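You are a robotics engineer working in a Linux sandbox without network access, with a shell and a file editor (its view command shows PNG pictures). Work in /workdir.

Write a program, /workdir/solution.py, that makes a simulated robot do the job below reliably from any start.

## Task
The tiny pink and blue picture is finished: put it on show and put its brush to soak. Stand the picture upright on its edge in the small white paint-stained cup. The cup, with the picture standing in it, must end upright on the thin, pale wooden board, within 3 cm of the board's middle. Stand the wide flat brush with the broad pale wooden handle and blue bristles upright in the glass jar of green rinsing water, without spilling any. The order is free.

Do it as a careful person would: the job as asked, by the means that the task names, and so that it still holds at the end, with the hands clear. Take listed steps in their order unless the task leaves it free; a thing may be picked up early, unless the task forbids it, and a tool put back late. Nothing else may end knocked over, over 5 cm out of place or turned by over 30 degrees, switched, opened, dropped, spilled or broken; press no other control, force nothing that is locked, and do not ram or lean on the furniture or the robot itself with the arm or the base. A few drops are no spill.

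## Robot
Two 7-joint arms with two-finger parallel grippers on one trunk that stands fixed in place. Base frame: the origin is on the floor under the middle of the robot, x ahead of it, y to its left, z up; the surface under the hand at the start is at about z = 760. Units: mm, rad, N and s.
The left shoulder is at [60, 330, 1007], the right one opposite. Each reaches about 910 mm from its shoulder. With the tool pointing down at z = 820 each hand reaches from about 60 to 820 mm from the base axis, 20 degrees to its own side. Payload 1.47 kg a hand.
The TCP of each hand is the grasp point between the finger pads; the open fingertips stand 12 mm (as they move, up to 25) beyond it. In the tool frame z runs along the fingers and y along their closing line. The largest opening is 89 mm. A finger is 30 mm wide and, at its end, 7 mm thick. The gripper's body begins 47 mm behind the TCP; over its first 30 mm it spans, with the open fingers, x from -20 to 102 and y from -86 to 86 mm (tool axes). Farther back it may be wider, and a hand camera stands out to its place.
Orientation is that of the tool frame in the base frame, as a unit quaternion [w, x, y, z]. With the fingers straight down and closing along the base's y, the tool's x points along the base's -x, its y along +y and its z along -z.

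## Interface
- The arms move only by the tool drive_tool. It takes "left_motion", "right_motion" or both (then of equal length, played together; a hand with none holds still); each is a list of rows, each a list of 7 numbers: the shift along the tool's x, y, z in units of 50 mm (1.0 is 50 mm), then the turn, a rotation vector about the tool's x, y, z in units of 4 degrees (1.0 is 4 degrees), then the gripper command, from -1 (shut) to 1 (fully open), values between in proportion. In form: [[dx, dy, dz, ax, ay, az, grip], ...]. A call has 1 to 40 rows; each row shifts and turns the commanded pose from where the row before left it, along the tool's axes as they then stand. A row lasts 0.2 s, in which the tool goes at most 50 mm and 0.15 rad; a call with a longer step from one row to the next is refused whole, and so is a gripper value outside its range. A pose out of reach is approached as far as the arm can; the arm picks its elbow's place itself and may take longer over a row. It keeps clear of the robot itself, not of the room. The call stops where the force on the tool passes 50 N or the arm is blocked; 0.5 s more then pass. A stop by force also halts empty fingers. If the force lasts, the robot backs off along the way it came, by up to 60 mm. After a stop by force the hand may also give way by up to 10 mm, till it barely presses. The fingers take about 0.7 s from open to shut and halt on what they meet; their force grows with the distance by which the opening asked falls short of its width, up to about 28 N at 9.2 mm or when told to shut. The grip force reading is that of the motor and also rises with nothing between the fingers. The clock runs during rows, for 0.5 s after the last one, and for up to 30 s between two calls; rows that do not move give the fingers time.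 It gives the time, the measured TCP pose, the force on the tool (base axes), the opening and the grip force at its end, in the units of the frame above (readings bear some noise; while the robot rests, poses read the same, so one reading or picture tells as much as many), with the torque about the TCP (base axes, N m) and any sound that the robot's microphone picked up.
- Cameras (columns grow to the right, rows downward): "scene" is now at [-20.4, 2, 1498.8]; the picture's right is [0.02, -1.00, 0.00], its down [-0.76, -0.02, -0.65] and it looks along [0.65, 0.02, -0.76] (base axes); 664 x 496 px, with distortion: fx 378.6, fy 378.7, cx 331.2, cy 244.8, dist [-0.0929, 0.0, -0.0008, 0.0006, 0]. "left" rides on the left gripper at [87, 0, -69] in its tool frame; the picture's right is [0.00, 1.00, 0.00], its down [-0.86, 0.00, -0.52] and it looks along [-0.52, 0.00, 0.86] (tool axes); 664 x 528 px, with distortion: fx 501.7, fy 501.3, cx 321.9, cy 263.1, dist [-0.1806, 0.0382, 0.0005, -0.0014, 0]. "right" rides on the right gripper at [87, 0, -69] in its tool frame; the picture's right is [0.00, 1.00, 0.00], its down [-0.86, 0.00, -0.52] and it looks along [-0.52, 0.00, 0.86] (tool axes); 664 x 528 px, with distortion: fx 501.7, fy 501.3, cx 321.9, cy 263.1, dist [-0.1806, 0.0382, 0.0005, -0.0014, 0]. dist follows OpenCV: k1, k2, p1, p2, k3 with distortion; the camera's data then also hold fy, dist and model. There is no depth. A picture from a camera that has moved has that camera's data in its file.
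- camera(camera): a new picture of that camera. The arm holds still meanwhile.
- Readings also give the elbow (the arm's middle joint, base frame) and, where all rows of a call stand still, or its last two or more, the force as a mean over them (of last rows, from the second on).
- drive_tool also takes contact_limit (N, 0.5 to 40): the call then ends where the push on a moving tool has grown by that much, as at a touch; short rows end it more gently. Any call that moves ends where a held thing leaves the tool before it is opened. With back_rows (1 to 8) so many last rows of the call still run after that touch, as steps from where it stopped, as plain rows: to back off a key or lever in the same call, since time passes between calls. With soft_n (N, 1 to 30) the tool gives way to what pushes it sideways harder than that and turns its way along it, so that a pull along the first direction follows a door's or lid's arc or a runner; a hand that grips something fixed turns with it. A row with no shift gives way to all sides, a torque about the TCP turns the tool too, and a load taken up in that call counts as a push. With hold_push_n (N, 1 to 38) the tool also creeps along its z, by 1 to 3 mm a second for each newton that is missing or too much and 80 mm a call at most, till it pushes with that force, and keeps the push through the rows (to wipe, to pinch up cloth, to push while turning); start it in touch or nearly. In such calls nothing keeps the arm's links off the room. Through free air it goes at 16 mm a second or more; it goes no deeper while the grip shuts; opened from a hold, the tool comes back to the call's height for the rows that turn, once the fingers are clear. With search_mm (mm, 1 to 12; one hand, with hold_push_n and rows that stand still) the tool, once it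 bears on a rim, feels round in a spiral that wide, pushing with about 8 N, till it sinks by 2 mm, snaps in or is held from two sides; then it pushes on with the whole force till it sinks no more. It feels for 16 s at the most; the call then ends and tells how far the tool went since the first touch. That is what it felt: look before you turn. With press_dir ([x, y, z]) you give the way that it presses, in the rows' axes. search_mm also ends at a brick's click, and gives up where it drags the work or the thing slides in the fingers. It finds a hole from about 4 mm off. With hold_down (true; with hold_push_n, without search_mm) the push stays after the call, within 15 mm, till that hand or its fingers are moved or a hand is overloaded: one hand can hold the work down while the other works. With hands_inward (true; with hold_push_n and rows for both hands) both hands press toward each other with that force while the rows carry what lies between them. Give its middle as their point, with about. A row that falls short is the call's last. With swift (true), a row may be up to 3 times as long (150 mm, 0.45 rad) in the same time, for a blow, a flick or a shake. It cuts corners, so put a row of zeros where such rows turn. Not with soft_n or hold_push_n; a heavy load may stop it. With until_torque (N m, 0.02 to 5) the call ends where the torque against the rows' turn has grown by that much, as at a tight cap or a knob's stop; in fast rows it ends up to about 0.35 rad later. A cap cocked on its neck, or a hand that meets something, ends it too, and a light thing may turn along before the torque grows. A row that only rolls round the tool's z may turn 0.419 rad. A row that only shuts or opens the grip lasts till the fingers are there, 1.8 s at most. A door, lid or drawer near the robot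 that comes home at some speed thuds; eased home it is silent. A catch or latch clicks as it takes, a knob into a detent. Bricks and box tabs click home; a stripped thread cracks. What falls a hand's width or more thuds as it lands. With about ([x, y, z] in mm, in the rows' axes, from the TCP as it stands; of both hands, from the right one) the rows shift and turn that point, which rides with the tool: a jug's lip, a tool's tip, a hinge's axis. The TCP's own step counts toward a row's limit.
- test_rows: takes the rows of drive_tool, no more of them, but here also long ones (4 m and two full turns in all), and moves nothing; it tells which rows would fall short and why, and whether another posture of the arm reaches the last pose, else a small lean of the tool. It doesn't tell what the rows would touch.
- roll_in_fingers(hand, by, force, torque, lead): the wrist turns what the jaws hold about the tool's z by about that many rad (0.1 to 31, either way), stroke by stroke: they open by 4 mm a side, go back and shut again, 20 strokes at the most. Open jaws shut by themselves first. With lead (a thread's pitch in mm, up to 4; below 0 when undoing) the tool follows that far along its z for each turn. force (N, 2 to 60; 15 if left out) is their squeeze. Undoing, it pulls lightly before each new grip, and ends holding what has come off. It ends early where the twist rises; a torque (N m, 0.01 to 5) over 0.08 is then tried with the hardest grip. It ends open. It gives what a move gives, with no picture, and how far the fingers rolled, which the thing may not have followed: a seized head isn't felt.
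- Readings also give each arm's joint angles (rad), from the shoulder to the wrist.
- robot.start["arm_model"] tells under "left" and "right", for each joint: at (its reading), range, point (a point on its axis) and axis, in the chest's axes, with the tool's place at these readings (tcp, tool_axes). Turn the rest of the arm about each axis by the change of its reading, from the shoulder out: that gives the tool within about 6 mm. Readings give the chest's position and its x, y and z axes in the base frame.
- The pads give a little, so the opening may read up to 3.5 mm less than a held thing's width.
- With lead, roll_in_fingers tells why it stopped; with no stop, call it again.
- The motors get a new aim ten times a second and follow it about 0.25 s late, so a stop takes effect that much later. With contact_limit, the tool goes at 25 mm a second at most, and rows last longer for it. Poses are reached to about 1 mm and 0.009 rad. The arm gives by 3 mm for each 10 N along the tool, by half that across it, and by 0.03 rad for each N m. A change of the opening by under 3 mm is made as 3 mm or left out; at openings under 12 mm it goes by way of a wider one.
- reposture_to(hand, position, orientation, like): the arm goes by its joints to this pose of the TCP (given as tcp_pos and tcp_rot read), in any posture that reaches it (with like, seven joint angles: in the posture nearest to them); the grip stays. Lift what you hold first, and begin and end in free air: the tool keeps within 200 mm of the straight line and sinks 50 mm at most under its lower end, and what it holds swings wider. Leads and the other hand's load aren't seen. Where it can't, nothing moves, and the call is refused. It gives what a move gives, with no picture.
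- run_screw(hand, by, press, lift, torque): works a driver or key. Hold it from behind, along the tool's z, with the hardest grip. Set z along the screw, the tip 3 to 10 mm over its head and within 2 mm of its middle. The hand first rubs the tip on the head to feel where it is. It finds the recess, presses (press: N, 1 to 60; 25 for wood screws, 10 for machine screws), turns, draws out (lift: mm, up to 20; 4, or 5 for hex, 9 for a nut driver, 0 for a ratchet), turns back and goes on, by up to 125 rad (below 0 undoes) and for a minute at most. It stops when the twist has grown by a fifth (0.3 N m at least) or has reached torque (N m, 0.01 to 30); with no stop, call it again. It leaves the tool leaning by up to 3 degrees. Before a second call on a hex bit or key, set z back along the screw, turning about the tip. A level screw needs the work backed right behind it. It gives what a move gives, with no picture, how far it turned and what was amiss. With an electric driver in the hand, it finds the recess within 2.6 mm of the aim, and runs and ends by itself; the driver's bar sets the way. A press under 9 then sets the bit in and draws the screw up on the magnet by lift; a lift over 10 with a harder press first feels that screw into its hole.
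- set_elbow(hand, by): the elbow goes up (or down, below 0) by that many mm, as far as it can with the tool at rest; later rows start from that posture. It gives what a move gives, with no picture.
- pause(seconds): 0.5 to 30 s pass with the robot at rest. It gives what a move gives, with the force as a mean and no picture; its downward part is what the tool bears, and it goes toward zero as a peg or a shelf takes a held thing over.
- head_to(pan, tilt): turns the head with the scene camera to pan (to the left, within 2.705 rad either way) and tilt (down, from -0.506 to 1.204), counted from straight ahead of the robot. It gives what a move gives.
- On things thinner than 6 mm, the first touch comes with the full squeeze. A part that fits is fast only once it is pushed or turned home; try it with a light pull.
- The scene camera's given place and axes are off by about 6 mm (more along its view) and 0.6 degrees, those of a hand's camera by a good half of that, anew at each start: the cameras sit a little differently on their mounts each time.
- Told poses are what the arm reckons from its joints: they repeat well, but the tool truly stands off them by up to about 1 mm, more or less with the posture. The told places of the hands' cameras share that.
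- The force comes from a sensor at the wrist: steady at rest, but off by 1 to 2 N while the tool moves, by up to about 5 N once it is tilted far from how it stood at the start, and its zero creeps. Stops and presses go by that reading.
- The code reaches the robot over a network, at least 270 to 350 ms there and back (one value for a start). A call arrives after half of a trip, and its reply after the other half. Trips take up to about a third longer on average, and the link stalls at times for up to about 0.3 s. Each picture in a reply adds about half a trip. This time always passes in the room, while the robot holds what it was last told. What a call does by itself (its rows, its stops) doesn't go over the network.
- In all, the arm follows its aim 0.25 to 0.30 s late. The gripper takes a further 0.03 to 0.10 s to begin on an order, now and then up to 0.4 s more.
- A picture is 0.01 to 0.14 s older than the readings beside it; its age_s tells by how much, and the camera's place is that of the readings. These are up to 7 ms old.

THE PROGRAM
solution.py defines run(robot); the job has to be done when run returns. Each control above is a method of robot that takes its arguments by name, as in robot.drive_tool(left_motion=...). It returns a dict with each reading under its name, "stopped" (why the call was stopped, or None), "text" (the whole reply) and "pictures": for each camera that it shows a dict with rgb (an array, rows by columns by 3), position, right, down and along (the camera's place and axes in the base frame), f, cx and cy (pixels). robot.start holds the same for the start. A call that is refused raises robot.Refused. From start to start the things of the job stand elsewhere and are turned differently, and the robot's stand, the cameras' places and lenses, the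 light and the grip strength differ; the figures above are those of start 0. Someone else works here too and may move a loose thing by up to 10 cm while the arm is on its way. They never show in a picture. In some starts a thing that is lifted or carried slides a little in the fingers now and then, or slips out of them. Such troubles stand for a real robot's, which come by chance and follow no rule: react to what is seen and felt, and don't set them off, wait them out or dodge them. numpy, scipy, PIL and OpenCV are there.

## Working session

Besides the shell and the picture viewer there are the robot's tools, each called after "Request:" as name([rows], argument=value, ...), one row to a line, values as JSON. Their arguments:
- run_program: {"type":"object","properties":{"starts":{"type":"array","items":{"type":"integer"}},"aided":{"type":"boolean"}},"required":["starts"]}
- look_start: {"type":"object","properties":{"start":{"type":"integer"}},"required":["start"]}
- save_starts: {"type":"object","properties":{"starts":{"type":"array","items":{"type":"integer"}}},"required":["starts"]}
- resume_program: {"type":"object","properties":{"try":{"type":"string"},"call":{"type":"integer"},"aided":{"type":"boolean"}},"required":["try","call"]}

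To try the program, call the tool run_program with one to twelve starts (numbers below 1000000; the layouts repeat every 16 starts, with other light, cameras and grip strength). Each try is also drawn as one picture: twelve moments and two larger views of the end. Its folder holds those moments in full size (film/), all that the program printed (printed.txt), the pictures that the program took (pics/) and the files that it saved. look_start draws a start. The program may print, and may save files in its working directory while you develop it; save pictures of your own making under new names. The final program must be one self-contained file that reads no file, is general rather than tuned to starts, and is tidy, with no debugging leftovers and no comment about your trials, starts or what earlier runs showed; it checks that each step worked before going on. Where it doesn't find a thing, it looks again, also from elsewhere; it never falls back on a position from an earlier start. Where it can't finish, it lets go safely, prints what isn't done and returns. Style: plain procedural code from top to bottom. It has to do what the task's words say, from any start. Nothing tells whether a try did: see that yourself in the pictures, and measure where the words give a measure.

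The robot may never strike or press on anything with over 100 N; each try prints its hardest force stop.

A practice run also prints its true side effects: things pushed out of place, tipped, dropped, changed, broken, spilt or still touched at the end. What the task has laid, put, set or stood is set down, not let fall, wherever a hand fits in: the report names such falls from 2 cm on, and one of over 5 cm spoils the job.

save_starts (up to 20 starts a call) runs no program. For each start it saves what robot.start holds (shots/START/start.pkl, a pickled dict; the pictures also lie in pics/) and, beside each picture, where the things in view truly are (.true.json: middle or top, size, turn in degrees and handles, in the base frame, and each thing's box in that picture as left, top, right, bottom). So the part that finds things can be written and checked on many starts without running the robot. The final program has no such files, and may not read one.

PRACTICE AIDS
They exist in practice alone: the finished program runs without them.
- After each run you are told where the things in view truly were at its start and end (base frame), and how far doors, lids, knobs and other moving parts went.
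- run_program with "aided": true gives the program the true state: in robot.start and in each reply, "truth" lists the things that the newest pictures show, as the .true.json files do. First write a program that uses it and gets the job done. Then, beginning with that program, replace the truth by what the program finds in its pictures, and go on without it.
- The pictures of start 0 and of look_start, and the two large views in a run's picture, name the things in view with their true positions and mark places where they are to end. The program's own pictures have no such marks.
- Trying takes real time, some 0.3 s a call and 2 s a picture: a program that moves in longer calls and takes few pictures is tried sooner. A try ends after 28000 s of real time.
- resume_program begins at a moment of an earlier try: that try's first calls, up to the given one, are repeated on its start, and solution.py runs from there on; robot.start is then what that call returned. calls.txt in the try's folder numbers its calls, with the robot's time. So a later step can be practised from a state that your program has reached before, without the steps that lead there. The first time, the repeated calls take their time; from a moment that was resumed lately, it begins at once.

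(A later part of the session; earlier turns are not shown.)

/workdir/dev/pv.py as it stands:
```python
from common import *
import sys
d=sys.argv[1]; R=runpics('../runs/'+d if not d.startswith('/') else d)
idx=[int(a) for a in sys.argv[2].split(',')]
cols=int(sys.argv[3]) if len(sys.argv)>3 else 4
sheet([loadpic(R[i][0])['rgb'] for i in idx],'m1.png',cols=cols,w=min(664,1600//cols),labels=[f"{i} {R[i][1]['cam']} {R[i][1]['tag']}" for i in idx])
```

Request:
run_program(starts=[124,125,126,127,128,129,130,131,132,133,134,135], aided=true)

```text
start 124: the program ran to its end; ended at 2953 s after 1681 calls; force stops 0; side effects: mixing cup tipped; picture: runs/029_start124/film.png
truly, at the start (base frame, mm): acrylic picture tile middle [302.0, 151.0, 762.0], turned -11.0 degrees; white mixing cup middle [480.0, 21.0, 790.0], turned 152.0 degrees; birch plaque middle [631.0, 213.0, 764.0], turned 53.0 degrees; flat wash brush middle [400.0, -52.0, 763.0], turned 89.0 degrees; rinsing jar middle [598.0, 10.0, 812.0], turned -99.0 degrees; frosted mixing slab middle [370.0, 380.0, 763.0], turned -95.0 degrees; slate bottle cap middle [662.0, -184.0, 857.0], turned -110.0 degrees; paint palette middle [364.0, -221.0, 765.0], turned -86.0 degrees; crumpled paper wad middle [497.0, -226.0, 780.0], turned -90.0 degrees
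truly, at the end (base frame, mm): acrylic picture tile middle [302.0, 151.0, 762.0], turned -11.0 degrees; white mixing cup middle [442.0, 222.0, 788.0], turned -127.0 degrees; birch plaque middle [631.0, 213.0, 764.0], turned 53.0 degrees; flat wash brush middle [578.0, 24.0, 838.0], turned -30.0 degrees; rinsing jar middle [598.0, 10.0, 812.0], turned -99.0 degrees; unfinished landscape painting middle [355.0, -525.0, 766.0], turned -93.0 degrees; small test panel middle [335.0, -650.0, 762.0], turned -98.0 degrees; frosted mixing slab middle [370.0, 380.0, 763.0], turned -95.0 degrees; grey mixing plate middle [395.0, -385.0, 760.0], turned -90.0 degrees; cream liner brush middle [374.0, -349.0, 764.0], turned 32.0 degrees; blue flat brush middle [345.0, -340.0, 771.0], turned 24.0 degrees; birch spotter brush middle [367.0, -335.0, 765.0], turned 26.0 degrees; yellow yarn scrap middle [470.0, -402.0, 776.0]; amber round brush middle [355.0, -332.0, 764.0], turned 26.0 degrees; black rigger brush middle [354.0, -317.0, 769.0], turned 19.0 degrees; black long brush middle [338.0, -324.0, 763.0], turned 19.0 degrees
truly, parts that move: water mister trigger turns from 0 (shut) to 20 (open) degrees: -0 at the start, -0 to -0 on the way, -0 at the end; paint turntable turns from 0 (shut) to 360 (open) degrees: -0 at the start, -0 to -0 on the way, -0 at the end
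Setback: the cup has slipped in the left hand
Setback: the cup did not meet the board
Setback: the cup has slipped in the left hand
Setback: the cup is nowhere to be seen
Setback: the cup is nowhere to be seen
Setback: the cup is nowhere to be seen
Setback: the cup is nowhere to be seen
Setback: the cup is nowhere to be seen
Setback: the cup is nowhere to be seen
Setback: the cup is nowhere to be seen
Setback: the cup is nowhere to be seen
Setback: the cup is nowhere to be seen
Setback: the cup is nowhere to be seen
Setback: the cup is nowhere to be seen
Setback: the cup is nowhere to be seen
Setback: the cup is nowhere to be seen
Setback: the cup is nowhere to be seen
Setback: the cup is nowhere to be seen
Setback: the cup is nowhere to be seen
Setback: the cup is nowhere to be seen
Setback: the cup is nowhere to be seen
Setback: the cup is nowhere to be seen
Not done: the cup does not stand on the board.
Not done: the tile does not stand in the cup.

start 125: the program ran to its end; ended at 356 s after 150 calls; force stops 0; side effects: none; picture: runs/029_start125/film.png
truly, at the start (base frame, mm): acrylic picture tile middle [254.0, 119.0, 762.0], turned 20.0 degrees; white mixing cup middle [402.0, 89.0, 790.0], turned -117.0 degrees; birch plaque middle [500.0, 249.0, 764.0], turned 36.0 degrees; flat wash brush middle [348.0, -123.0, 763.0], turned -151.0 degrees; rinsing jar middle [566.0, -77.0, 812.0], turned -109.0 degrees; frosted mixing slab middle [320.0, 330.0, 763.0], turned -95.0 degrees; sponge middle [470.0, 380.0, 776.0]; water mister trigger middle [700.0, 221.0, 940.0], turned to -0.0 degrees (shut 0.0, open 20.0); slate bottle cap middle [612.0, -234.0, 857.0], turned -110.0 degrees; kitchen roll middle [690.0, 380.0, 875.0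], turned -90.0 degrees; green yarn loop middle [485.0, -204.0, 765.0]; crumpled paper wad middle [447.0, -276.0, 780.0], turned -90.0 degrees; rust bottle cap middle [662.0, -189.0, 857.0], turned -170.0 degrees; water mister middle [700.0, 190.0, 872.0], turned -90.0 degrees; paint palette middle [314.0, -271.0, 765.0], turned -86.0 degrees; slate paint bottle middle [612.0, -234.0, 821.0], turned -110.0 degrees
truly, at the end (base frame, mm): acrylic picture tile middle [500.0, 250.0, 808.0], turned -100.0 degrees; white mixing cup middle [500.0, 249.0, 799.0], turned -92.0 degrees; birch plaque middle [500.0, 249.0, 764.0], turned 36.0 degrees; flat wash brush middle [545.0, -88.0, 838.0], turned 27.0 degrees; rinsing jar middle [566.0, -77.0, 812.0], turned -109.0 degrees; unfinished landscape painting middle [305.0, -575.0, 766.0], turned -93.0 degrees; grey mixing plate middle [345.0, -435.0, 760.0], turned -90.0 degrees; cream liner brush middle [324.0, -399.0, 764.0], turned 32.0 degrees; yellow yarn scrap middle [420.0, -452.0, 776.0]; blue flat brush middle [295.0, -390.0, 771.0], turned 24.0 degrees; birch spotter brush middle [317.0, -385.0, 765.0], turned 26.0 degrees; red lead box middle [423.0, -459.0, 767.0], turned -143.0 degrees; amber round brush middle [305.0, -381.0, 764.0], turned 26.0 degrees; black rigger brush middle [304.0, -367.0, 769.0], turned 19.0 degrees; black long brush middle [288.0, -374.0, 763.0], turned 19.0 degrees; green yarn ball middle [473.0, -482.0, 783.0]
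truly, parts that move: water mister trigger turns from 0 (shut) to 20 (open) degrees: -0 at the start, -0 to -0 on the way, -0 at the end
Done: the picture stands in the cup on the board, and the brush in the jar.

start 126: the program ran to its end; ended at 344 s after 145 calls; force stops 0; side effects: none; picture: runs/029_start126/film.png
truly, at the start (base frame, mm): acrylic picture tile middle [233.0, -11.0, 762.0], turned -15.0 degrees; white mixing cup middle [450.0, 127.0, 790.0], turned 116.0 degrees; birch plaque middle [385.0, -76.0, 764.0], turned 104.0 degrees; flat wash brush middle [365.0, -179.0, 763.0], turned 7.0 degrees; rinsing jar middle [571.0, 106.0, 812.0], turned -152.0 degrees; slate bottle cap middle [612.0, -234.0, 857.0], turned -110.0 degrees; crumpled paper wad middle [447.0, -276.0, 780.0], turned -90.0 degrees; green yarn loop middle [485.0, -204.0, 765.0]; paint palette middle [314.0, -271.0, 765.0], turned -86.0 degrees; rust bottle cap middle [662.0, -189.0, 857.0], turned -170.0 degrees; slate paint bottle middle [612.0, -234.0, 821.0], turned -110.0 degrees; grey crochet hook middle [514.0, -253.0, 763.0], turned 101.0 degrees; blue pencil middle [506.0, -263.0, 763.0], turned 98.0 degrees; navy bottle cap middle [625.0, -301.0, 857.0], turned -50.0 degrees; water mister trigger middle [700.0, 221.0, 940.0], turned to -0.0 degrees (shut 0.0, open 20.0); teal filbert brush middle [409.0, -332.0, 766.0], turned 25.0 degrees
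truly, at the end (base frame, mm): acrylic picture tile middle [385.0, -75.0, 808.0], turned -52.0 degrees; white mixing cup middle [385.0, -76.0, 799.0], turned 105.0 degrees; birch plaque middle [385.0, -76.0, 764.0], turned 104.0 degrees; flat wash brush middle [550.0, 117.0, 838.0], turned -24.0 degrees; rinsing jar middle [571.0, 106.0, 812.0], turned -152.0 degrees; unfinished landscape painting middle [305.0, -575.0, 766.0], turned -93.0 degrees; grey mixing plate middle [345.0, -435.0, 760.0], turned -90.0 degrees; cream liner brush middle [324.0, -399.0, 764.0], turned 32.0 degrees; yellow yarn scrap middle [420.0, -452.0, 776.0]; blue flat brush middle [295.0, -390.0, 771.0], turned 24.0 degrees; birch spotter brush middle [317.0, -385.0, 765.0], turned 26.0 degrees; red lead box middle [422.0, -459.0, 767.0], turned -143.0 degrees; amber round brush middle [305.0, -382.0, 764.0], turned 26.0 degrees; black rigger brush middle [304.0, -367.0, 769.0], turned 19.0 degrees; black long brush middle [288.0, -374.0, 763.0], turned 19.0 degrees; green yarn ball middle [473.0, -482.0, 783.0]
truly, parts that move: water mister trigger turns from 0 (shut) to 20 (open) degrees: -0 at the start, -0 to -0 on the way, -0 at the end
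Done: the picture stands in the cup on the board, and the brush in the jar.

start 127: the program ran to its end; ended at 400 s after 184 calls; force stops 0; side effects: none; picture: runs/029_start127/film.png
truly, at the start (base frame, mm): acrylic picture tile middle [340.0, -19.0, 762.0], turned -155.0 degrees; white mixing cup middle [543.0, -68.0, 790.0], turned 121.0 degrees; birch plaque middle [371.0, 168.0, 764.0], turned 58.0 degrees; flat wash brush middle [433.0, -21.0, 763.0], turned -107.0 degrees; rinsing jar middle [566.0, 152.0, 812.0], turned -130.0 degrees; frosted mixing slab middle [320.0, 330.0, 763.0], turned -95.0 degrees; slate bottle cap middle [612.0, -234.0, 857.0], turned -110.0 degrees; water mister trigger middle [700.0, 221.0, 940.0], turned to -0.0 degrees (shut 0.0, open 20.0); crumpled paper wad middle [447.0, -276.0, 780.0], turned -90.0 degrees; green yarn loop middle [485.0, -204.0, 765.0]; rust bottle cap middle [662.0, -189.0, 857.0], turned -170.0 degrees; paint palette middle [314.0, -271.0, 765.0], turned -86.0 degrees; sponge middle [470.0, 380.0, 776.0]; slate paint bottle middle [612.0, -234.0, 821.0], turned -110.0 degrees; navy bottle cap middle [625.0, -301.0, 857.0], turned -50.0 degrees; grey crochet hook middle [514.0, -253.0, 763.0], turned 101.0 degrees
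truly, at the end (base frame, mm): acrylic picture tile middle [371.0, 169.0, 808.0], turned -118.0 degrees; white mixing cup middle [370.0, 169.0, 799.0], turned 134.0 degrees; birch plaque middle [371.0, 168.0, 764.0], turned 58.0 degrees; flat wash brush middle [543.0, 159.0, 838.0], turned -19.0 degrees; rinsing jar middle [566.0, 152.0, 812.0], turned -130.0 degrees; unfinished landscape painting middle [305.0, -575.0, 766.0], turned -93.0 degrees; grey mixing plate middle [345.0, -435.0, 760.0], turned -90.0 degrees; cream liner brush middle [324.0, -399.0, 764.0], turned 32.0 degrees; yellow yarn scrap middle [420.0, -452.0, 776.0]; blue flat brush middle [295.0, -390.0, 771.0], turned 24.0 degrees; birch spotter brush middle [317.0, -385.0, 765.0], turned 26.0 degrees; red lead box middle [422.0, -459.0, 767.0], turned -143.0 degrees; amber round brush middle [305.0, -382.0, 764.0], turned 26.0 degrees; black rigger brush middle [304.0, -367.0, 769.0], turned 19.0 degrees; black long brush middle [288.0, -374.0, 763.0], turned 19.0 degrees; green yarn ball middle [473.0, -482.0, 783.0]
truly, parts that move: water mister trigger turns from 0 (shut) to 20 (open) degrees: -0 at the start, -0 to -0 on the way, -0 at the end
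Setback: the brush has been moved
Done: the picture stands in the cup on the board, and the brush in the jar.

start 128: the program ran to its end; ended at 323 s after 142 calls; force stops 0; side effects: none; picture: runs/029_start128/film.png
truly, at the start (base frame, mm): acrylic picture tile middle [385.0, 21.0, 762.0], turned -163.0 degrees; white mixing cup middle [533.0, 79.0, 790.0], turned -37.0 degrees; birch plaque middle [403.0, 150.0, 764.0], turned -84.0 degrees; flat wash brush middle [509.0, -88.0, 763.0], turned -78.0 degrees; rinsing jar middle [653.0, 124.0, 812.0], turned 60.0 degrees; paint palette middle [364.0, -271.0, 765.0], turned -86.0 degrees; crumpled paper wad middle [497.0, -276.0, 780.0], turned -90.0 degrees; green yarn loop middle [535.0, -204.0, 765.0]; slate bottle cap middle [662.0, -234.0, 857.0], turned -110.0 degrees; green round brush middle [363.0, -338.0, 763.0], turned 4.0 degrees; grey crochet hook middle [564.0, -253.0, 763.0], turned 101.0 degrees; teal filbert brush middle [459.0, -332.0, 766.0], turned 25.0 degrees; blue pencil middle [556.0, -263.0, 763.0], turned 98.0 degrees; rust bottle cap middle [712.0, -189.0, 857.0], turned -170.0 degrees; slate paint bottle middle [662.0, -234.0, 821.0], turned -110.0 degrees; frosted mixing slab middle [370.0, 330.0, 763.0], turned -95.0 degrees
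truly, at the end (base frame, mm): acrylic picture tile middle [402.0, 149.0, 808.0], turned 62.0 degrees; white mixing cup middle [402.0, 149.0, 799.0], turned -36.0 degrees; birch plaque middle [403.0, 150.0, 764.0], turned -84.0 degrees; flat wash brush middle [631.0, 131.0, 838.0], turned -19.0 degrees; rinsing jar middle [653.0, 124.0, 812.0], turned 60.0 degrees; unfinished landscape painting middle [355.0, -575.0, 766.0], turned -93.0 degrees; cream liner brush middle [374.0, -399.0, 764.0], turned 32.0 degrees; blue flat brush middle [345.0, -390.0, 771.0], turned 24.0 degrees; grey mixing plate middle [395.0, -435.0, 760.0], turned -90.0 degrees; birch spotter brush middle [367.0, -385.0, 765.0], turned 26.0 degrees; amber round brush middle [355.0, -381.0, 764.0], turned 26.0 degrees; black rigger brush middle [354.0, -367.0, 769.0], turned 19.0 degrees; black long brush middle [338.0, -374.0, 763.0], turned 19.0 degrees; silver shader brush middle [326.0, -356.0, 764.0], turned 12.0 degrees; yellow yarn scrap middle [470.0, -452.0, 776.0]; slate blue brush middle [352.0, -359.0, 763.0], turned 14.0 degrees
truly, parts that move: water mister trigger turns from 0 (shut) to 20 (open) degrees: -0 at the start, -0 to -0 on the way, -0 at the end
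Done: the picture stands in the cup on the board, and the brush in the jar.

start 129: the program ran to its end; ended at 363 s after 154 calls; force stops 0; side effects: none; picture: runs/029_start129/film.png
truly, at the start (base frame, mm): acrylic picture tile middle [367.0, 37.0, 762.0], turned -53.0 degrees; white mixing cup middle [478.0, -18.0, 790.0], turned -77.0 degrees; birch plaque middle [523.0, 242.0, 764.0], turned 107.0 degrees; flat wash brush middle [280.0, -86.0, 763.0], turned 172.0 degrees; rinsing jar middle [524.0, 92.0, 812.0], turned -42.0 degrees; crumpled paper wad middle [447.0, -226.0, 780.0], turned -90.0 degrees; slate bottle cap middle [612.0, -184.0, 857.0], turned -110.0 degrees; paint palette middle [314.0, -221.0, 765.0], turned -86.0 degrees; green yarn loop middle [485.0, -154.0, 765.0]; teal filbert brush middle [409.0, -282.0, 766.0], turned 25.0 degrees; blue pencil middle [506.0, -213.0, 763.0], turned 98.0 degrees; grey crochet hook middle [514.0, -203.0, 763.0], turned 101.0 degrees; navy bottle cap middle [625.0, -251.0, 857.0], turned -50.0 degrees; slate paint bottle middle [612.0, -184.0, 821.0], turned -110.0 degrees; green round brush middle [313.0, -288.0, 763.0], turned 4.0 degrees; rust bottle cap middle [662.0, -139.0, 857.0], turned -170.0 degrees
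truly, at the end (base frame, mm): acrylic picture tile middle [520.0, 242.0, 808.0], turned -101.0 degrees; white mixing cup middle [521.0, 243.0, 799.0], turned -47.0 degrees; birch plaque middle [523.0, 242.0, 764.0], turned 107.0 degrees; flat wash brush middle [504.0, 105.0, 838.0], turned -20.0 degrees; rinsing jar middle [524.0, 92.0, 812.0], turned -42.0 degrees; unfinished landscape painting middle [305.0, -525.0, 766.0], turned -93.0 degrees; small test panel middle [285.0, -650.0, 762.0], turned -98.0 degrees; frosted mixing slab middle [320.0, 380.0, 763.0], turned -95.0 degrees; yellow yarn scrap middle [420.0, -402.0, 776.0]; grey mixing plate middle [345.0, -385.0, 760.0], turned -90.0 degrees; cream liner brush middle [324.0, -349.0, 764.0], turned 32.0 degrees; red lead box middle [422.0, -409.0, 767.0], turned -143.0 degrees; green yarn ball middle [473.0, -432.0, 783.0]; blue flat brush middle [295.0, -340.0, 771.0], turned 24.0 degrees; birch spotter brush middle [317.0, -335.0, 765.0], turned 26.0 degrees; sponge middle [470.0, 430.0, 776.0]
truly, parts that move: water mister trigger turns from 0 (shut) to 20 (open) degrees: -0 at the start, -0 to -0 on the way, -0 at the end
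Setback: the tile has been moved
Done: the picture stands in the cup on the board, and the brush in the jar.

start 130: the program ran to its end; ended at 336 s after 144 calls; force stops 0; side effects: none; picture: runs/029_start130/film.png
truly, at the start (base frame, mm): acrylic picture tile middle [324.0, 23.0, 762.0], turned 59.0 degrees; white mixing cup middle [413.0, -18.0, 790.0], turned -5.0 degrees; birch plaque middle [462.0, 242.0, 764.0], turned -176.0 degrees; flat wash brush middle [352.0, -87.0, 763.0], turned -10.0 degrees; rinsing jar middle [540.0, 51.0, 812.0], turned 67.0 degrees; slate bottle cap middle [612.0, -184.0, 857.0], turned -110.0 degrees; water mister trigger middle [700.0, 271.0, 940.0], turned to -0.0 degrees (shut 0.0, open 20.0); crumpled paper wad middle [447.0, -226.0, 780.0], turned -90.0 degrees; paint palette middle [314.0, -221.0, 765.0], turned -86.0 degrees; green yarn loop middle [485.0, -154.0, 765.0]; navy bottle cap middle [625.0, -251.0, 857.0], turned -50.0 degrees; rust bottle cap middle [662.0, -139.0, 857.0], turned -170.0 degrees; slate paint bottle middle [612.0, -184.0, 821.0], turned -110.0 degrees; frosted mixing slab middle [320.0, 380.0, 763.0], turned -95.0 degrees; teal filbert brush middle [409.0, -282.0, 766.0], turned 25.0 degrees; blue pencil middle [506.0, -213.0, 763.0], turned 98.0 degrees
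truly, at the end (base frame, mm): acrylic picture tile middle [463.0, 242.0, 808.0], turned 77.0 degrees; white mixing cup middle [462.0, 242.0, 799.0], turned 27.0 degrees; birch plaque middle [462.0, 242.0, 764.0], turned -176.0 degrees; flat wash brush middle [520.0, 63.0, 838.0], turned -30.0 degrees; rinsing jar middle [540.0, 51.0, 812.0], turned 67.0 degrees; unfinished landscape painting middle [305.0, -525.0, 766.0], turned -93.0 degrees; small test panel middle [285.0, -650.0, 762.0], turned -98.0 degrees; frosted mixing slab middle [320.0, 380.0, 763.0], turned -95.0 degrees; yellow yarn scrap middle [420.0, -402.0, 776.0]; grey mixing plate middle [345.0, -385.0, 760.0], turned -90.0 degrees; cream liner brush middle [324.0, -349.0, 764.0], turned 32.0 degrees; red lead box middle [422.0, -409.0, 767.0], turned -143.0 degrees; green yarn ball middle [473.0, -432.0, 783.0]; blue flat brush middle [295.0, -340.0, 771.0], turned 24.0 degrees; sponge middle [470.0, 430.0, 776.0]; birch spotter brush middle [317.0, -335.0, 765.0], turned 26.0 degrees
truly, parts that move: water mister trigger turns from 0 (shut) to 20 (open) degrees: -0 at the start, -0 to -0 on the way, -0 at the end
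Done: the picture stands in the cup on the board, and the brush in the jar.

start 131: the program ran to its end; ended at 375 s after 149 calls; force stops 0; side effects: none; picture: runs/029_start131/film.png
truly, at the start (base frame, mm): acrylic picture tile middle [541.0, 18.0, 762.0], turned 90.0 degrees; white mixing cup middle [637.0, 50.0, 790.0], turned -63.0 degrees; birch plaque middle [437.0, -1.0, 764.0], turned 97.0 degrees; flat wash brush middle [489.0, -99.0, 763.0], turned 171.0 degrees; rinsing jar middle [535.0, 265.0, 812.0], turned 8.0 degrees; paint palette middle [364.0, -271.0, 765.0], turned -86.0 degrees; crumpled paper wad middle [497.0, -276.0, 780.0], turned -90.0 degrees; green yarn loop middle [535.0, -204.0, 765.0]; slate bottle cap middle [662.0, -234.0, 857.0], turned -110.0 degrees; green round brush middle [363.0, -338.0, 763.0], turned 4.0 degrees; teal filbert brush middle [459.0, -332.0, 766.0], turned 25.0 degrees; grey crochet hook middle [564.0, -253.0, 763.0], turned 101.0 degrees; blue pencil middle [556.0, -263.0, 763.0], turned 98.0 degrees; rust bottle cap middle [712.0, -189.0, 857.0], turned -170.0 degrees; slate paint bottle middle [662.0, -234.0, 821.0], turned -110.0 degrees; frosted mixing slab middle [370.0, 330.0, 763.0], turned -95.0 degrees
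truly, at the end (base frame, mm): acrylic picture tile middle [438.0, -1.0, 808.0], turned 131.0 degrees; white mixing cup middle [438.0, -2.0, 799.0], turned -79.0 degrees; birch plaque middle [437.0, -1.0, 764.0], turned 97.0 degrees; flat wash brush middle [512.0, 269.0, 838.0], turned -8.0 degrees; rinsing jar middle [535.0, 265.0, 812.0], turned 8.0 degrees; unfinished landscape painting middle [355.0, -575.0, 766.0], turned -93.0 degrees; cream liner brush middle [374.0, -399.0, 764.0], turned 32.0 degrees; blue flat brush middle [345.0, -390.0, 771.0], turned 24.0 degrees; grey mixing plate middle [395.0, -435.0, 760.0], turned -90.0 degrees; birch spotter brush middle [367.0, -385.0, 765.0], turned 26.0 degrees; amber round brush middle [355.0, -382.0, 764.0], turned 26.0 degrees; black rigger brush middle [354.0, -367.0, 769.0], turned 19.0 degrees; black long brush middle [338.0, -374.0, 763.0], turned 19.0 degrees; silver shader brush middle [326.0, -357.0, 764.0], turned 12.0 degrees; yellow yarn scrap middle [470.0, -452.0, 776.0]; slate blue brush middle [352.0, -360.0, 763.0], turned 14.0 degrees
truly, parts that move: water mister trigger turns from 0 (shut) to 20 (open) degrees: -0 at the start, -0 to -0 on the way, -0 at the end
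Done: the picture stands in the cup on the board, and the brush in the jar.

start 132: the program ran to its end; ended at 357 s after 145 calls; force stops 0; side effects: none; picture: runs/029_start132/film.png
truly, at the start (base frame, mm): acrylic picture tile middle [353.0, 96.0, 762.0], turned -124.0 degrees; white mixing cup middle [631.0, -64.0, 790.0], turned 97.0 degrees; birch plaque middle [517.0, 120.0, 764.0], turned -54.0 degrees; flat wash brush middle [361.0, -115.0, 763.0], turned 141.0 degrees; rinsing jar middle [500.0, -65.0, 812.0], turned -75.0 degrees; paint palette middle [414.0, -271.0, 765.0], turned -86.0 degrees; crumpled paper wad middle [547.0, -276.0, 780.0], turned -90.0 degrees; green round brush middle [413.0, -338.0, 763.0], turned 4.0 degrees; black detail brush middle [355.0, -351.0, 762.0], turned 8.0 degrees; silver shader brush middle [376.0, -356.0, 764.0], turned 12.0 degrees; green yarn loop middle [585.0, -204.0, 765.0]; slate blue brush middle [402.0, -359.0, 763.0], turned 14.0 degrees; black rigger brush middle [404.0, -367.0, 769.0], turned 19.0 degrees; teal filbert brush middle [509.0, -332.0, 766.0], turned 25.0 degrees; black long brush middle [388.0, -374.0, 763.0], turned 19.0 degrees; blue flat brush middle [395.0, -390.0, 771.0], turned 24.0 degrees
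truly, at the end (base frame, mm): acrylic picture tile middle [516.0, 122.0, 808.0], turned -115.0 degrees; white mixing cup middle [518.0, 121.0, 799.0], turned 118.0 degrees; birch plaque middle [517.0, 120.0, 764.0], turned -54.0 degrees; flat wash brush middle [482.0, -50.0, 838.0], turned -42.0 degrees; rinsing jar middle [500.0, -65.0, 812.0], turned -75.0 degrees; unfinished landscape painting middle [405.0, -575.0, 766.0], turned -93.0 degrees; blue flat brush middle [395.0, -390.0, 771.0], turned 24.0 degrees; cream liner brush middle [424.0, -399.0, 764.0], turned 32.0 degrees; birch spotter brush middle [417.0, -385.0, 765.0], turned 26.0 degrees; black long brush middle [388.0, -374.0, 763.0], turned 19.0 degrees; amber round brush middle [405.0, -381.0, 764.0], turned 26.0 degrees; black rigger brush middle [404.0, -367.0, 769.0], turned 19.0 degrees; grey mixing plate middle [445.0, -435.0, 760.0], turned -90.0 degrees; silver shader brush middle [376.0, -356.0, 764.0], turned 12.0 degrees; black detail brush middle [355.0, -351.0, 762.0], turned 8.0 degrees; slate blue brush middle [402.0, -359.0, 763.0], turned 14.0 degrees
truly, parts that move: water mister trigger turns from 0 (shut) to 20 (open) degrees: -0 at the start, -0 to -0 on the way, -0 at the end
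Done: the picture stands in the cup on the board, and the brush in the jar.

start 133: the program ran to its end; ended at 342 s after 143 calls; force stops 0; side effects: none; picture: runs/029_start133/film.png
truly, at the start (base frame, mm): acrylic picture tile middle [414.0, -27.0, 762.0], turned 155.0 degrees; white mixing cup middle [642.0, -74.0, 790.0], turned -51.0 degrees; birch plaque middle [530.0, 46.0, 764.0], turned 78.0 degrees; flat wash brush middle [409.0, -158.0, 763.0], turned -9.0 degrees; rinsing jar middle [666.0, 200.0, 812.0], turned -167.0 degrees; paint palette middle [414.0, -271.0, 765.0], turned -86.0 degrees; crumpled paper wad middle [547.0, -276.0, 780.0], turned -90.0 degrees; green round brush middle [413.0, -338.0, 763.0], turned 4.0 degrees; teal filbert brush middle [509.0, -332.0, 766.0], turned 25.0 degrees; black rigger brush middle [404.0, -367.0, 769.0], turned 19.0 degrees; slate blue brush middle [402.0, -360.0, 763.0], turned 14.0 degrees; blue flat brush middle [395.0, -390.0, 771.0], turned 24.0 degrees; silver shader brush middle [376.0, -357.0, 764.0], turned 12.0 degrees; slate bottle cap middle [712.0, -234.0, 857.0], turned -110.0 degrees; amber round brush middle [405.0, -382.0, 764.0], turned 26.0 degrees; black detail brush middle [355.0, -351.0, 762.0], turned 8.0 degrees
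truly, at the end (base frame, mm): acrylic picture tile middle [530.0, 46.0, 808.0], turned 59.0 degrees; white mixing cup middle [529.0, 45.0, 799.0], turned -36.0 degrees; birch plaque middle [530.0, 46.0, 764.0], turned 78.0 degrees; flat wash brush middle [643.0, 205.0, 838.0], turned -11.0 degrees; rinsing jar middle [666.0, 200.0, 812.0], turned -167.0 degrees; unfinished landscape painting middle [405.0, -575.0, 766.0], turned -93.0 degrees; blue flat brush middle [395.0, -390.0, 771.0], turned 24.0 degrees; cream liner brush middle [424.0, -399.0, 764.0], turned 32.0 degrees; birch spotter brush middle [417.0, -385.0, 765.0], turned 26.0 degrees; black long brush middle [388.0, -374.0, 763.0], turned 19.0 degrees; amber round brush middle [405.0, -382.0, 764.0], turned 26.0 degrees; black rigger brush middle [404.0, -367.0, 769.0], turned 19.0 degrees; grey mixing plate middle [445.0, -435.0, 760.0], turned -90.0 degrees; silver shader brush middle [376.0, -357.0, 764.0], turned 12.0 degrees; black detail brush middle [355.0, -351.0, 762.0], turned 8.0 degrees; slate blue brush middle [402.0, -360.0, 763.0], turned 14.0 degrees
truly, parts that move: water mister trigger turns from 0 (shut) to 20 (open) degrees: -0 at the start, -0 to -0 on the way, -0 at the end
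Done: the picture stands in the cup on the board, and the brush in the jar.

start 134: the program ran to its end; ended at 457 s after 198 calls; force stops 0; side effects: none; picture: runs/029_start134/film.png
truly, at the start (base frame, mm): acrylic picture tile middle [313.0, 19.0, 762.0], turned 153.0 degrees; white mixing cup middle [432.0, -78.0, 790.0], turned -9.0 degrees; birch plaque middle [415.0, 143.0, 764.0], turned 164.0 degrees; flat wash brush middle [296.0, -99.0, 763.0], turned 160.0 degrees; rinsing jar middle [554.0, 111.0, 812.0], turned -67.0 degrees; crumpled paper wad middle [447.0, -276.0, 780.0], turned -90.0 degrees; paint palette middle [314.0, -271.0, 765.0], turned -86.0 degrees; slate bottle cap middle [612.0, -234.0, 857.0], turned -110.0 degrees; green yarn loop middle [485.0, -204.0, 765.0]; teal filbert brush middle [409.0, -332.0, 766.0], turned 25.0 degrees; green round brush middle [313.0, -338.0, 763.0], turned 4.0 degrees; blue pencil middle [506.0, -263.0, 763.0], turned 98.0 degrees; grey crochet hook middle [514.0, -253.0, 763.0], turned 101.0 degrees; navy bottle cap middle [625.0, -301.0, 857.0], turned -50.0 degrees; slate paint bottle middle [612.0, -234.0, 821.0], turned -110.0 degrees; rust bottle cap middle [662.0, -189.0, 857.0], turned -170.0 degrees
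truly, at the end (base frame, mm): acrylic picture tile middle [418.0, 143.0, 808.0], turned 63.0 degrees; white mixing cup middle [416.0, 144.0, 799.0], turned 10.0 degrees; birch plaque middle [415.0, 143.0, 764.0], turned 164.0 degrees; flat wash brush middle [532.0, 120.0, 838.0], turned -24.0 degrees; rinsing jar middle [554.0, 111.0, 812.0], turned -67.0 degrees; unfinished landscape painting middle [305.0, -575.0, 766.0], turned -93.0 degrees; grey mixing plate middle [345.0, -435.0, 760.0], turned -90.0 degrees; cream liner brush middle [324.0, -399.0, 764.0], turned 32.0 degrees; yellow yarn scrap middle [420.0, -452.0, 776.0]; blue flat brush middle [295.0, -390.0, 771.0], turned 24.0 degrees; birch spotter brush middle [317.0, -385.0, 765.0], turned 26.0 degrees; red lead box middle [422.0, -459.0, 767.0], turned -143.0 degrees; amber round brush middle [305.0, -382.0, 764.0], turned 26.0 degrees; black rigger brush middle [304.0, -367.0, 769.0], turned 19.0 degrees; black long brush middle [288.0, -374.0, 763.0], turned 19.0 degrees; green yarn ball middle [473.0, -482.0, 783.0]
truly, parts that move: water mister trigger turns from 0 (shut) to 20 (open) degrees: -0 at the start, -0 to -0 on the way, -0 at the end
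Setback: the tile has slipped in the right hand
Setback: the right hand did not get hold of the brush
Setback: the brush has slipped in the left hand
Done: the picture stands in the cup on the board, and the brush in the jar.

start 135: the program ran to its end; ended at 405 s after 169 calls; force stops 0; side effects: none; picture: runs/029_start135/film.png
truly, at the start (base frame, mm): acrylic picture tile middle [358.0, 44.0, 762.0], turned 64.0 degrees; white mixing cup middle [639.0, -45.0, 790.0], turned 97.0 degrees; birch plaque middle [336.0, 194.0, 764.0], turned 167.0 degrees; flat wash brush middle [489.0, -40.0, 763.0], turned -53.0 degrees; rinsing jar middle [639.0, 66.0, 812.0], turned 139.0 degrees; paint palette middle [364.0, -271.0, 765.0], turned -86.0 degrees; crumpled paper wad middle [497.0, -276.0, 780.0], turned -90.0 degrees; frosted mixing slab middle [370.0, 330.0, 763.0], turned -95.0 degrees; water mister trigger middle [750.0, 221.0, 940.0], turned to -0.0 degrees (shut 0.0, open 20.0); green yarn loop middle [535.0, -204.0, 765.0]; green round brush middle [363.0, -338.0, 763.0], turned 4.0 degrees; teal filbert brush middle [459.0, -332.0, 766.0], turned 25.0 degrees; sponge middle [520.0, 380.0, 776.0]; slate blue brush middle [352.0, -360.0, 763.0], turned 14.0 degrees; silver shader brush middle [326.0, -357.0, 764.0], turned 12.0 degrees; black rigger brush middle [354.0, -367.0, 769.0], turned 19.0 degrees
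truly, at the end (base frame, mm): acrylic picture tile middle [338.0, 200.0, 808.0], turned 64.0 degrees; white mixing cup middle [338.0, 199.0, 799.0], turned 133.0 degrees; birch plaque middle [336.0, 194.0, 764.0], turned 167.0 degrees; flat wash brush middle [621.0, 80.0, 838.0], turned -21.0 degrees; rinsing jar middle [639.0, 66.0, 812.0], turned 139.0 degrees; unfinished landscape painting middle [355.0, -575.0, 766.0], turned -93.0 degrees; cream liner brush middle [374.0, -399.0, 764.0], turned 32.0 degrees; blue flat brush middle [345.0, -390.0, 771.0], turned 24.0 degrees; grey mixing plate middle [395.0, -435.0, 760.0], turned -90.0 degrees; birch spotter brush middle [367.0, -385.0, 765.0], turned 26.0 degrees; amber round brush middle [355.0, -382.0, 764.0], turned 26.0 degrees; black rigger brush middle [354.0, -367.0, 769.0], turned 19.0 degrees; black long brush middle [338.0, -374.0, 763.0], turned 19.0 degrees; yellow yarn scrap middle [470.0, -452.0, 776.0]; silver shader brush middle [326.0, -357.0, 764.0], turned 12.0 degrees; slate blue brush middle [352.0, -360.0, 763.0], turned 14.0 degrees
truly, parts that move: water mister trigger turns from 0 (shut) to 20 (open) degrees: -0 at the start, -0 to -0 on the way, -0 at the end
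Setback: the brush has slipped in the left hand
Done: the picture stands in the cup on the board, and the brush in the jar.
```

```bash
cd /workdir/dev; awk '/plan_cup/{p=1} p{print; n++} n>125{exit}' ../runs/029_start124/log.txt | grep -v "park\|sfind" | cut -c1-200
```

```text
      plan_cup () ('left', np.float64(-2.792526803190927), array([494.8838408 , 169.84756246, 795.91244093]))
33 94.5 move_cup/close_look L [607.2, 213.4, 955.7] w 80.0 0.0 F [-0.4, 0.2, -0.6] q7 -2.78 E [196.0, 303.0, 1271.0]  
34   PIC 12 left move_cup/close_look
      find board score 0.99 [630.9, 213.3, 769.3, 53] err [-0.1, 0.3, 0.3] next 0.11
35 97.4 move_cup/close_look L [460.6, 31.3, 954.8] w 80.0 0.0 F [-0.4, 0.1, -0.3] q7 -2.745 E [131.0, 285.0, 1293.0]  
36   PIC 13 left move_cup/close_look
      find cup score 0.78 [479.5, 21.8, 820.2, 0] err [-0.5, 0.8, 0.2] next 0.12
37 99.5 move_cup/move L [479.9, 21.0, 899.9] w 80.0 0.1 F [-0.4, 0.2, -0.2] q7 -2.758 E [163.0, 266.0, 1279.0]  
38 102.8 move_cup/feel L [479.4, 21.2, 843.9] w 80.0 0.1 F [-0.3, -0.1, -0.3] q7 -2.742 E [182.0, 256.0, 1268.0]  
39   PIC 14 left move_cup/confirm
      find cup score 0.71 [480.1, 21.8, 820.5, 0] err [0.1, 0.8, 0.5] 
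40 105.7 move_cup/feel L [480.2, 21.4, 818.3] w 80.0 0.1 F [-0.3, -0.1, -0.2] q7 -2.733 E [193.0, 251.0, 1261.0]  
41 107.2 move_cup/grip/set_fingers L [480.4, 21.3, 819.0] w 61.9 11.8 F [-0.3, 0.2, 1.0] q7 -2.742 E [193.0, 251.0, 1261.0]  
42 108.5 move_cup/move L [480.3, 22.5, 845.0] w 61.9 12.0 F [-0.1, 0.1, -0.3] q7 -2.751 E [182.0, 258.0, 1268.0]  
43 111.4 move_cup/move L [495.1, 169.4, 845.9] w 61.2 0.0 F [-0.5, 0.2, 0.3] q7 -2.777 E [151.0, 299.0, 1289.0]  
44 112.3 move_cup/move L [498.5, 171.5, 845.8] w 56.4 0.0 F [-0.5, 0.0, 0.1] q7 -2.784 E [154.0, 299.0, 1288.0] stopped in row 1 (left hand): the held thing left the tool; the commanded pose is now th
!! Setback: the cup has slipped in the left hand
47   PIC 15 scene survey/look_over
      truth cup [501.0, 165.0, 790.0] tilt 0 yaw -144.0
48 125.5 survey/locate/close_look L [499.8, 6.5, 1019.6] w 56.4 0.1 F [0.0, 0.5, 0.9] q7 0.134 E [183.0, 293.0, 1275.0]  
49   PIC 16 left survey/locate/close_look
      find cup score 0.61 [500.4, 165.5, 820.1, 0] err [-0.6, 0.5, 0.1] 
50 128.3 survey/locate/close_look L [467.9, 121.2, 1020.2] w 56.4 0.2 F [-0.2, -0.1, -0.1] q7 -0.204 E [83.0, 303.0, 1303.0]  
51   PIC 17 left survey/locate/close_look
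      find cup score 0.88 [500.2, 166.2, 820.0, 0] err [-0.8, 1.2, 0.0] 
      plan_cup () ('left', np.float64(-2.792526803190927), array([565.54799227, 189.75610692, 794.65442509]))
52 134.3 move_cup/close_look L [606.3, 210.2, 956.1] w 80.4 0.1 F [-0.5, 0.0, 0.2] q7 -2.606 E [209.0, 351.0, 1264.0]  
53   PIC 18 left move_cup/close_look
      find board score 1.00 [630.7, 213.3, 769.3, 53] err [-0.3, 0.3, 0.3] next 0.11
54 137.4 move_cup/close_look L [474.7, 165.9, 955.0] w 80.4 0.2 F [-0.4, -0.1, 0.2] q7 -2.833 E [85.0, 301.0, 1302.0]  
55   PIC 19 left move_cup/close_look
      find cup score 0.76 [500.6, 165.7, 820.2, 0] err [-0.4, 0.7, 0.2] 
56 139.3 move_cup/move L [500.4, 164.5, 901.0] w 80.4 0.1 F [-0.7, 0.1, 0.2] q7 -2.717 E [139.0, 324.0, 1294.0]  
57 142.7 move_cup/feel L [500.9, 165.5, 844.0] w 80.4 0.1 F [-0.5, 0.2, 0.0] q7 -2.63 E [171.0, 335.0, 1283.0]  
58   PIC 20 left move_cup/confirm
      find cup score 0.50 [500.7, 165.8, 820.5, 0] err [-0.3, 0.8, 0.5] 
59 145.6 move_cup/feel L [501.1, 165.6, 817.8] w 80.4 0.1 F [-0.3, -0.5, 0.1] q7 -2.581 E [189.0, 339.0, 1275.0]  
60 147.4 move_cup/grip/set_fingers L [501.1, 165.2, 818.0] w 61.9 12.8 F [-0.3, 0.0, 0.6] q7 -2.573 E [189.0, 339.0, 1275.0]  
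61 148.7 move_cup/move L [500.3, 165.1, 845.2] w 61.9 12.4 F [-0.5, 0.1, -0.2] q7 -2.621 E [171.0, 334.0, 1283.0]  
62 150.8 move_cup/move L [565.5, 189.8, 845.1] w 61.9 13.3 F [-0.5, 0.0, -0.1] q7 -2.559 E [218.0, 353.0, 1258.0]  
63 152.6 move_cup/move L [631.3, 212.8, 845.0] w 61.9 13.0 F [-0.1, 0.1, -0.2] q7 -2.55 E [259.0, 360.0, 1226.0]  
64   PIC 21 left move_cup/confirm
      truth cup [631.0, 214.0, 817.0] tilt 0 yaw -135.0
      find board score 0.42 [630.8, 213.9, 769.1, 54] err [-0.2, 0.9, 0.1] 
65 157.4 move_cup/feel L [630.4, 213.8, 822.6] w 60.4 9.7 F [-0.3, 0.0, 0.1] q7 -2.529 E [266.0, 361.0, 1220.0]  
!! Setback: the cup did not meet the board
66 158.8 let_go/put_back/move L [630.9, 214.4, 845.8] w 60.4 9.5 F [-0.3, -0.1, -0.3] q7 -2.545 E [258.0, 361.0, 1227.0]  
67 160.7 let_go/put_back/move L [564.8, 189.8, 845.1] w 60.4 10.6 F [-0.2, -0.1, -0.5] q7 -2.559 E [217.0, 353.0, 1259.0]  
68 162.5 let_go/put_back/move L [500.9, 165.8, 845.3] w 60.4 10.1 F [-0.2, 0.0, 0.0] q7 -2.615 E [172.0, 338.0, 1283.0]  
69 164.0 let_go/put_back/feel L [501.3, 166.0, 832.6] w 60.4 9.7 F [-0.5, 0.0, -0.2] q7 -2.601 E [181.0, 341.0, 1279.0]  
70 167.4 let_go/put_back/feel L [500.9, 165.9, 813.3] w 60.4 9.7 F [0.0, 0.1, -0.1] q7 -2.564 E [193.0, 344.0, 1273.0]  
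71 168.8 let_go/put_back/release/set_fingers L [500.6, 166.0, 813.1] w 76.8 0.1 F [-0.2, -0.1, 0.1] q7 -2.564 E [193.0, 344.0, 1273.0]  
74 180.7 REPOSTURE left [300.9, 519.8, 1020.6] [0.182, -0.764, -0.625, 2.391, -0.419, 1.433, 0.436] E [-104.0, 391.0, 1248.0] 
75   PIC 22 scene survey/look_over
      truth cup [501.0, 172.0, 790.0] tilt 0 yaw -155.0
      plan_cup () ('left', np.float64(-2.792526803190927), array([565.61110688, 189.46396054, 794.75107629]))
76 187.9 move_cup/close_look L [605.1, 209.2, 954.5] w 79.6 0.0 F [-1.4, 0.4, -0.1] q7 -2.381 E [233.0, 416.0, 1234.0]  
77   PIC 23 left move_cup/close_look
      find board score 1.00 [630.9, 213.2, 769.3, 53] err [-0.1, 0.2, 0.3] next 0.11
78 190.2 move_cup/close_look L [475.1, 167.4, 954.5] w 79.6 0.0 F [-1.0, 0.2, 0.1] q7 -2.395 E [144.0, 425.0, 1276.0]  
79   PIC 24 left move_cup/close_look
      find cup score 0.79 [501.1, 173.3, 820.2, 0] err [0.1, 1.3, 0.2] 
80 192.2 move_cup/move L [500.6, 173.4, 899.7] w 79.6 0.0 F [-0.2, 0.2, -0.4] q7 -2.405 E [176.0, 414.0, 1268.0]  
81 195.5 move_cup/feel L [500.9, 172.6, 844.2] w 79.6 0.1 F [-0.5, 0.2, -0.1] q7 -2.328 E [203.0, 420.0, 1252.0]  
82   PIC 25 left move_cup/confirm
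      find cup score 0.52 [500.8, 172.9, 820.5, 0] err [-0.2, 0.9, 0.5] 
83 198.3 move_cup/feel L [501.0, 173.1, 817.8] w 79.6 0.0 F [-0.1, -0.2, 0.1] q7 -2.286 E [217.0, 423.0, 1242.0]  
84 199.6 move_cup/grip/set_fingers L [500.9, 173.1, 818.7] w 60.8 9.9 F [-0.2, 0.1, 2.3] q7 -2.293 E [215.0, 418.0, 1245.0]  
85 201.0 move_cup/move L [500.3, 172.9, 844.9] w 60.8 9.5 F [-0.5, 0.2, -0.3] q7 -2.325 E [201.0, 418.0, 1254.0]  
86 202.9 move_cup/move L [565.9, 189.5, 845.0] w 60.8 10.0 F [-0.5, 0.0, 0.0] q7 -2.325 E [239.0, 419.0, 1227.0]  
87 205.1 move_cup/move L [630.8, 213.5, 845.6] w 56.8 0.0 F [-0.3, -0.1, 0.0] q7 -2.347 E [272.0, 416.0, 1197.0] stopped in row 5 (left hand): the held thing left the tool; the commanded pose is now t
!! Setback: the cup has slipped in the left hand
90 217.5 REPOSTURE left [300.1, 519.8, 1020.6] [0.183, -0.778, -0.627, 2.4, -0.428, 1.428, 0.436] E [-107.0, 392.0, 1245.0] 
91   PIC 26 scene survey/look_over
      truth cup [442.0, 222.0, 788.0] tilt 82 yaw -127.0
92 222.0 survey/locate/close_look L [525.2, 166.7, 1018.5] w 56.8 0.0 F [-0.5, -0.3, -0.1] q7 -0.026 E [123.0, 302.0, 1297.0]  
93   PIC 27 left survey/locate/close_look
      find cup score 0.18 [443.5, 218.1, 820.0, 0] err [1.5, -3.9, 19.0] 
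94 224.7 survey/locate/close_look L [483.6, 121.7, 1018.7] w 56.8 0.1 F [-0.2, -0.2, 0.0] q7 0.126 E [103.0, 311.0, 1301.0]  
95   PIC 28 left survey/locate/close_look
      find cup score 0.16 [444.1, 219.9, 820.1, 0] err [2.1, -2.1, 19.1] 
96 226.8 survey/locate/close_look L [519.7, 224.7, 1019.0] w 56.8 0.0 F [-0.7, 0.1, -0.5] q7 -0.106 E [106.0, 322.0, 1301.0]  
97   PIC 29 left survey/locate/close_look
      find cup score 0.18 [445.8, 221.4, 820.1, 0] err [3.8, -0.6, 19.1] 
98 228.7 survey/locate/close_look L [472.5, 183.2, 1019.1] w 56.8 0.0 F [-0.6, 0.0, 0.0] q7 0.051 E [77.0, 339.0, 1304.0]  
99   PIC 30 left survey/locate/close_look
      find cup score 0.17 [443.1, 217.3, 820.0, 0] err [1.1, -4.7, 19.0] 
101 235.6 survey/locate/close_look R [377.7, -255.0, 1019.9] w 88.7 0.1 F [-0.3, -0.2, 0.1] q7 0.187 E [-19.0, -416.0, 1281.0]  
102   PIC 31 right survey/locate/close_look
      find cup score 0.11 [413.5, -349.4, 820.1, 0] err [-28.5, -571.4, 19.1] next 0.10
103 238.3 survey/locate/close_look R [365.8, -313.1, 1019.9] w 88.7 0.1 F [-0.1, -0.2, 0.0] q7 0.084 E [-46.0, -427.0, 1267.0]  
104   PIC 32 right survey/locate/close_look
      find cup score 0.00 None  
105 240.4 survey/locate/close_look R [340.6, -205.6, 1019.8] w 88.7 0.0 F [0.2, -0.6, -0.1] q7 0.319 E [-27.0, -419.0, 1277.0]  
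106   PIC 33 right survey/locate/close_look
      find cup score 0.13 [377.7, -252.4, 820.1, 0] err [-64.3, -474.4, 19.1] next 0.13
107 242.5 survey/locate/close_look R [324.0, -267.7, 1019.6] w 88.7 0.1 F [-0.4, -0.7, 0.3] q7 0.229 E [-64.0, -444.0, 1252.0]  
108   PIC 34 right survey/locate/close_look
      find cup score 0.10 [369.5, -246.9, 819.9, 0] err [-72.5, -468.9, 18.9] 
109 245.7 survey/locate/close_look R [490.3, -211.0, 1020.4] w 88.7 0.0 F [-0.2, 0.0, 0.0] q7 0.042 E [85.0, -337.0, 1304.0]  
110   PIC 35 right survey/locate/close_look
      find cup score 0.11 [451.7, -234.4, 819.9, 0] err [9.7, -456.4, 18.9] 
111 248.4 survey/locate/close_look R [481.6, -269.4, 1020.2] w 88.7 0.0 F [-0.3, -0.1, 0.1] q7 -0.047 E [65.0, -356.0, 1303.0]  
112   PIC 36 right survey/locate/close_look
      find cup score 0.11 [421.9, -225.8, 820.0, 0] err [-20.1, -447.8, 19.0] 
113 251.2 survey/locate/close_look R [452.3, -165.8, 1020.0] w 88.7 0.1 F [-0.1, -0.2, 0.3] q7 0.178 E [67.0, -345.0, 1304.0]  
```

```bash
cd /workdir/dev; python pv.py 029_start124 25,26,27,28,29,30,37,38,39,40,41,42; du -sh ../runs; df -h /workdir | tail -1
```

```text
2.6G	../runs
/dev/vda        252G  4.5G   77G   6% /
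```

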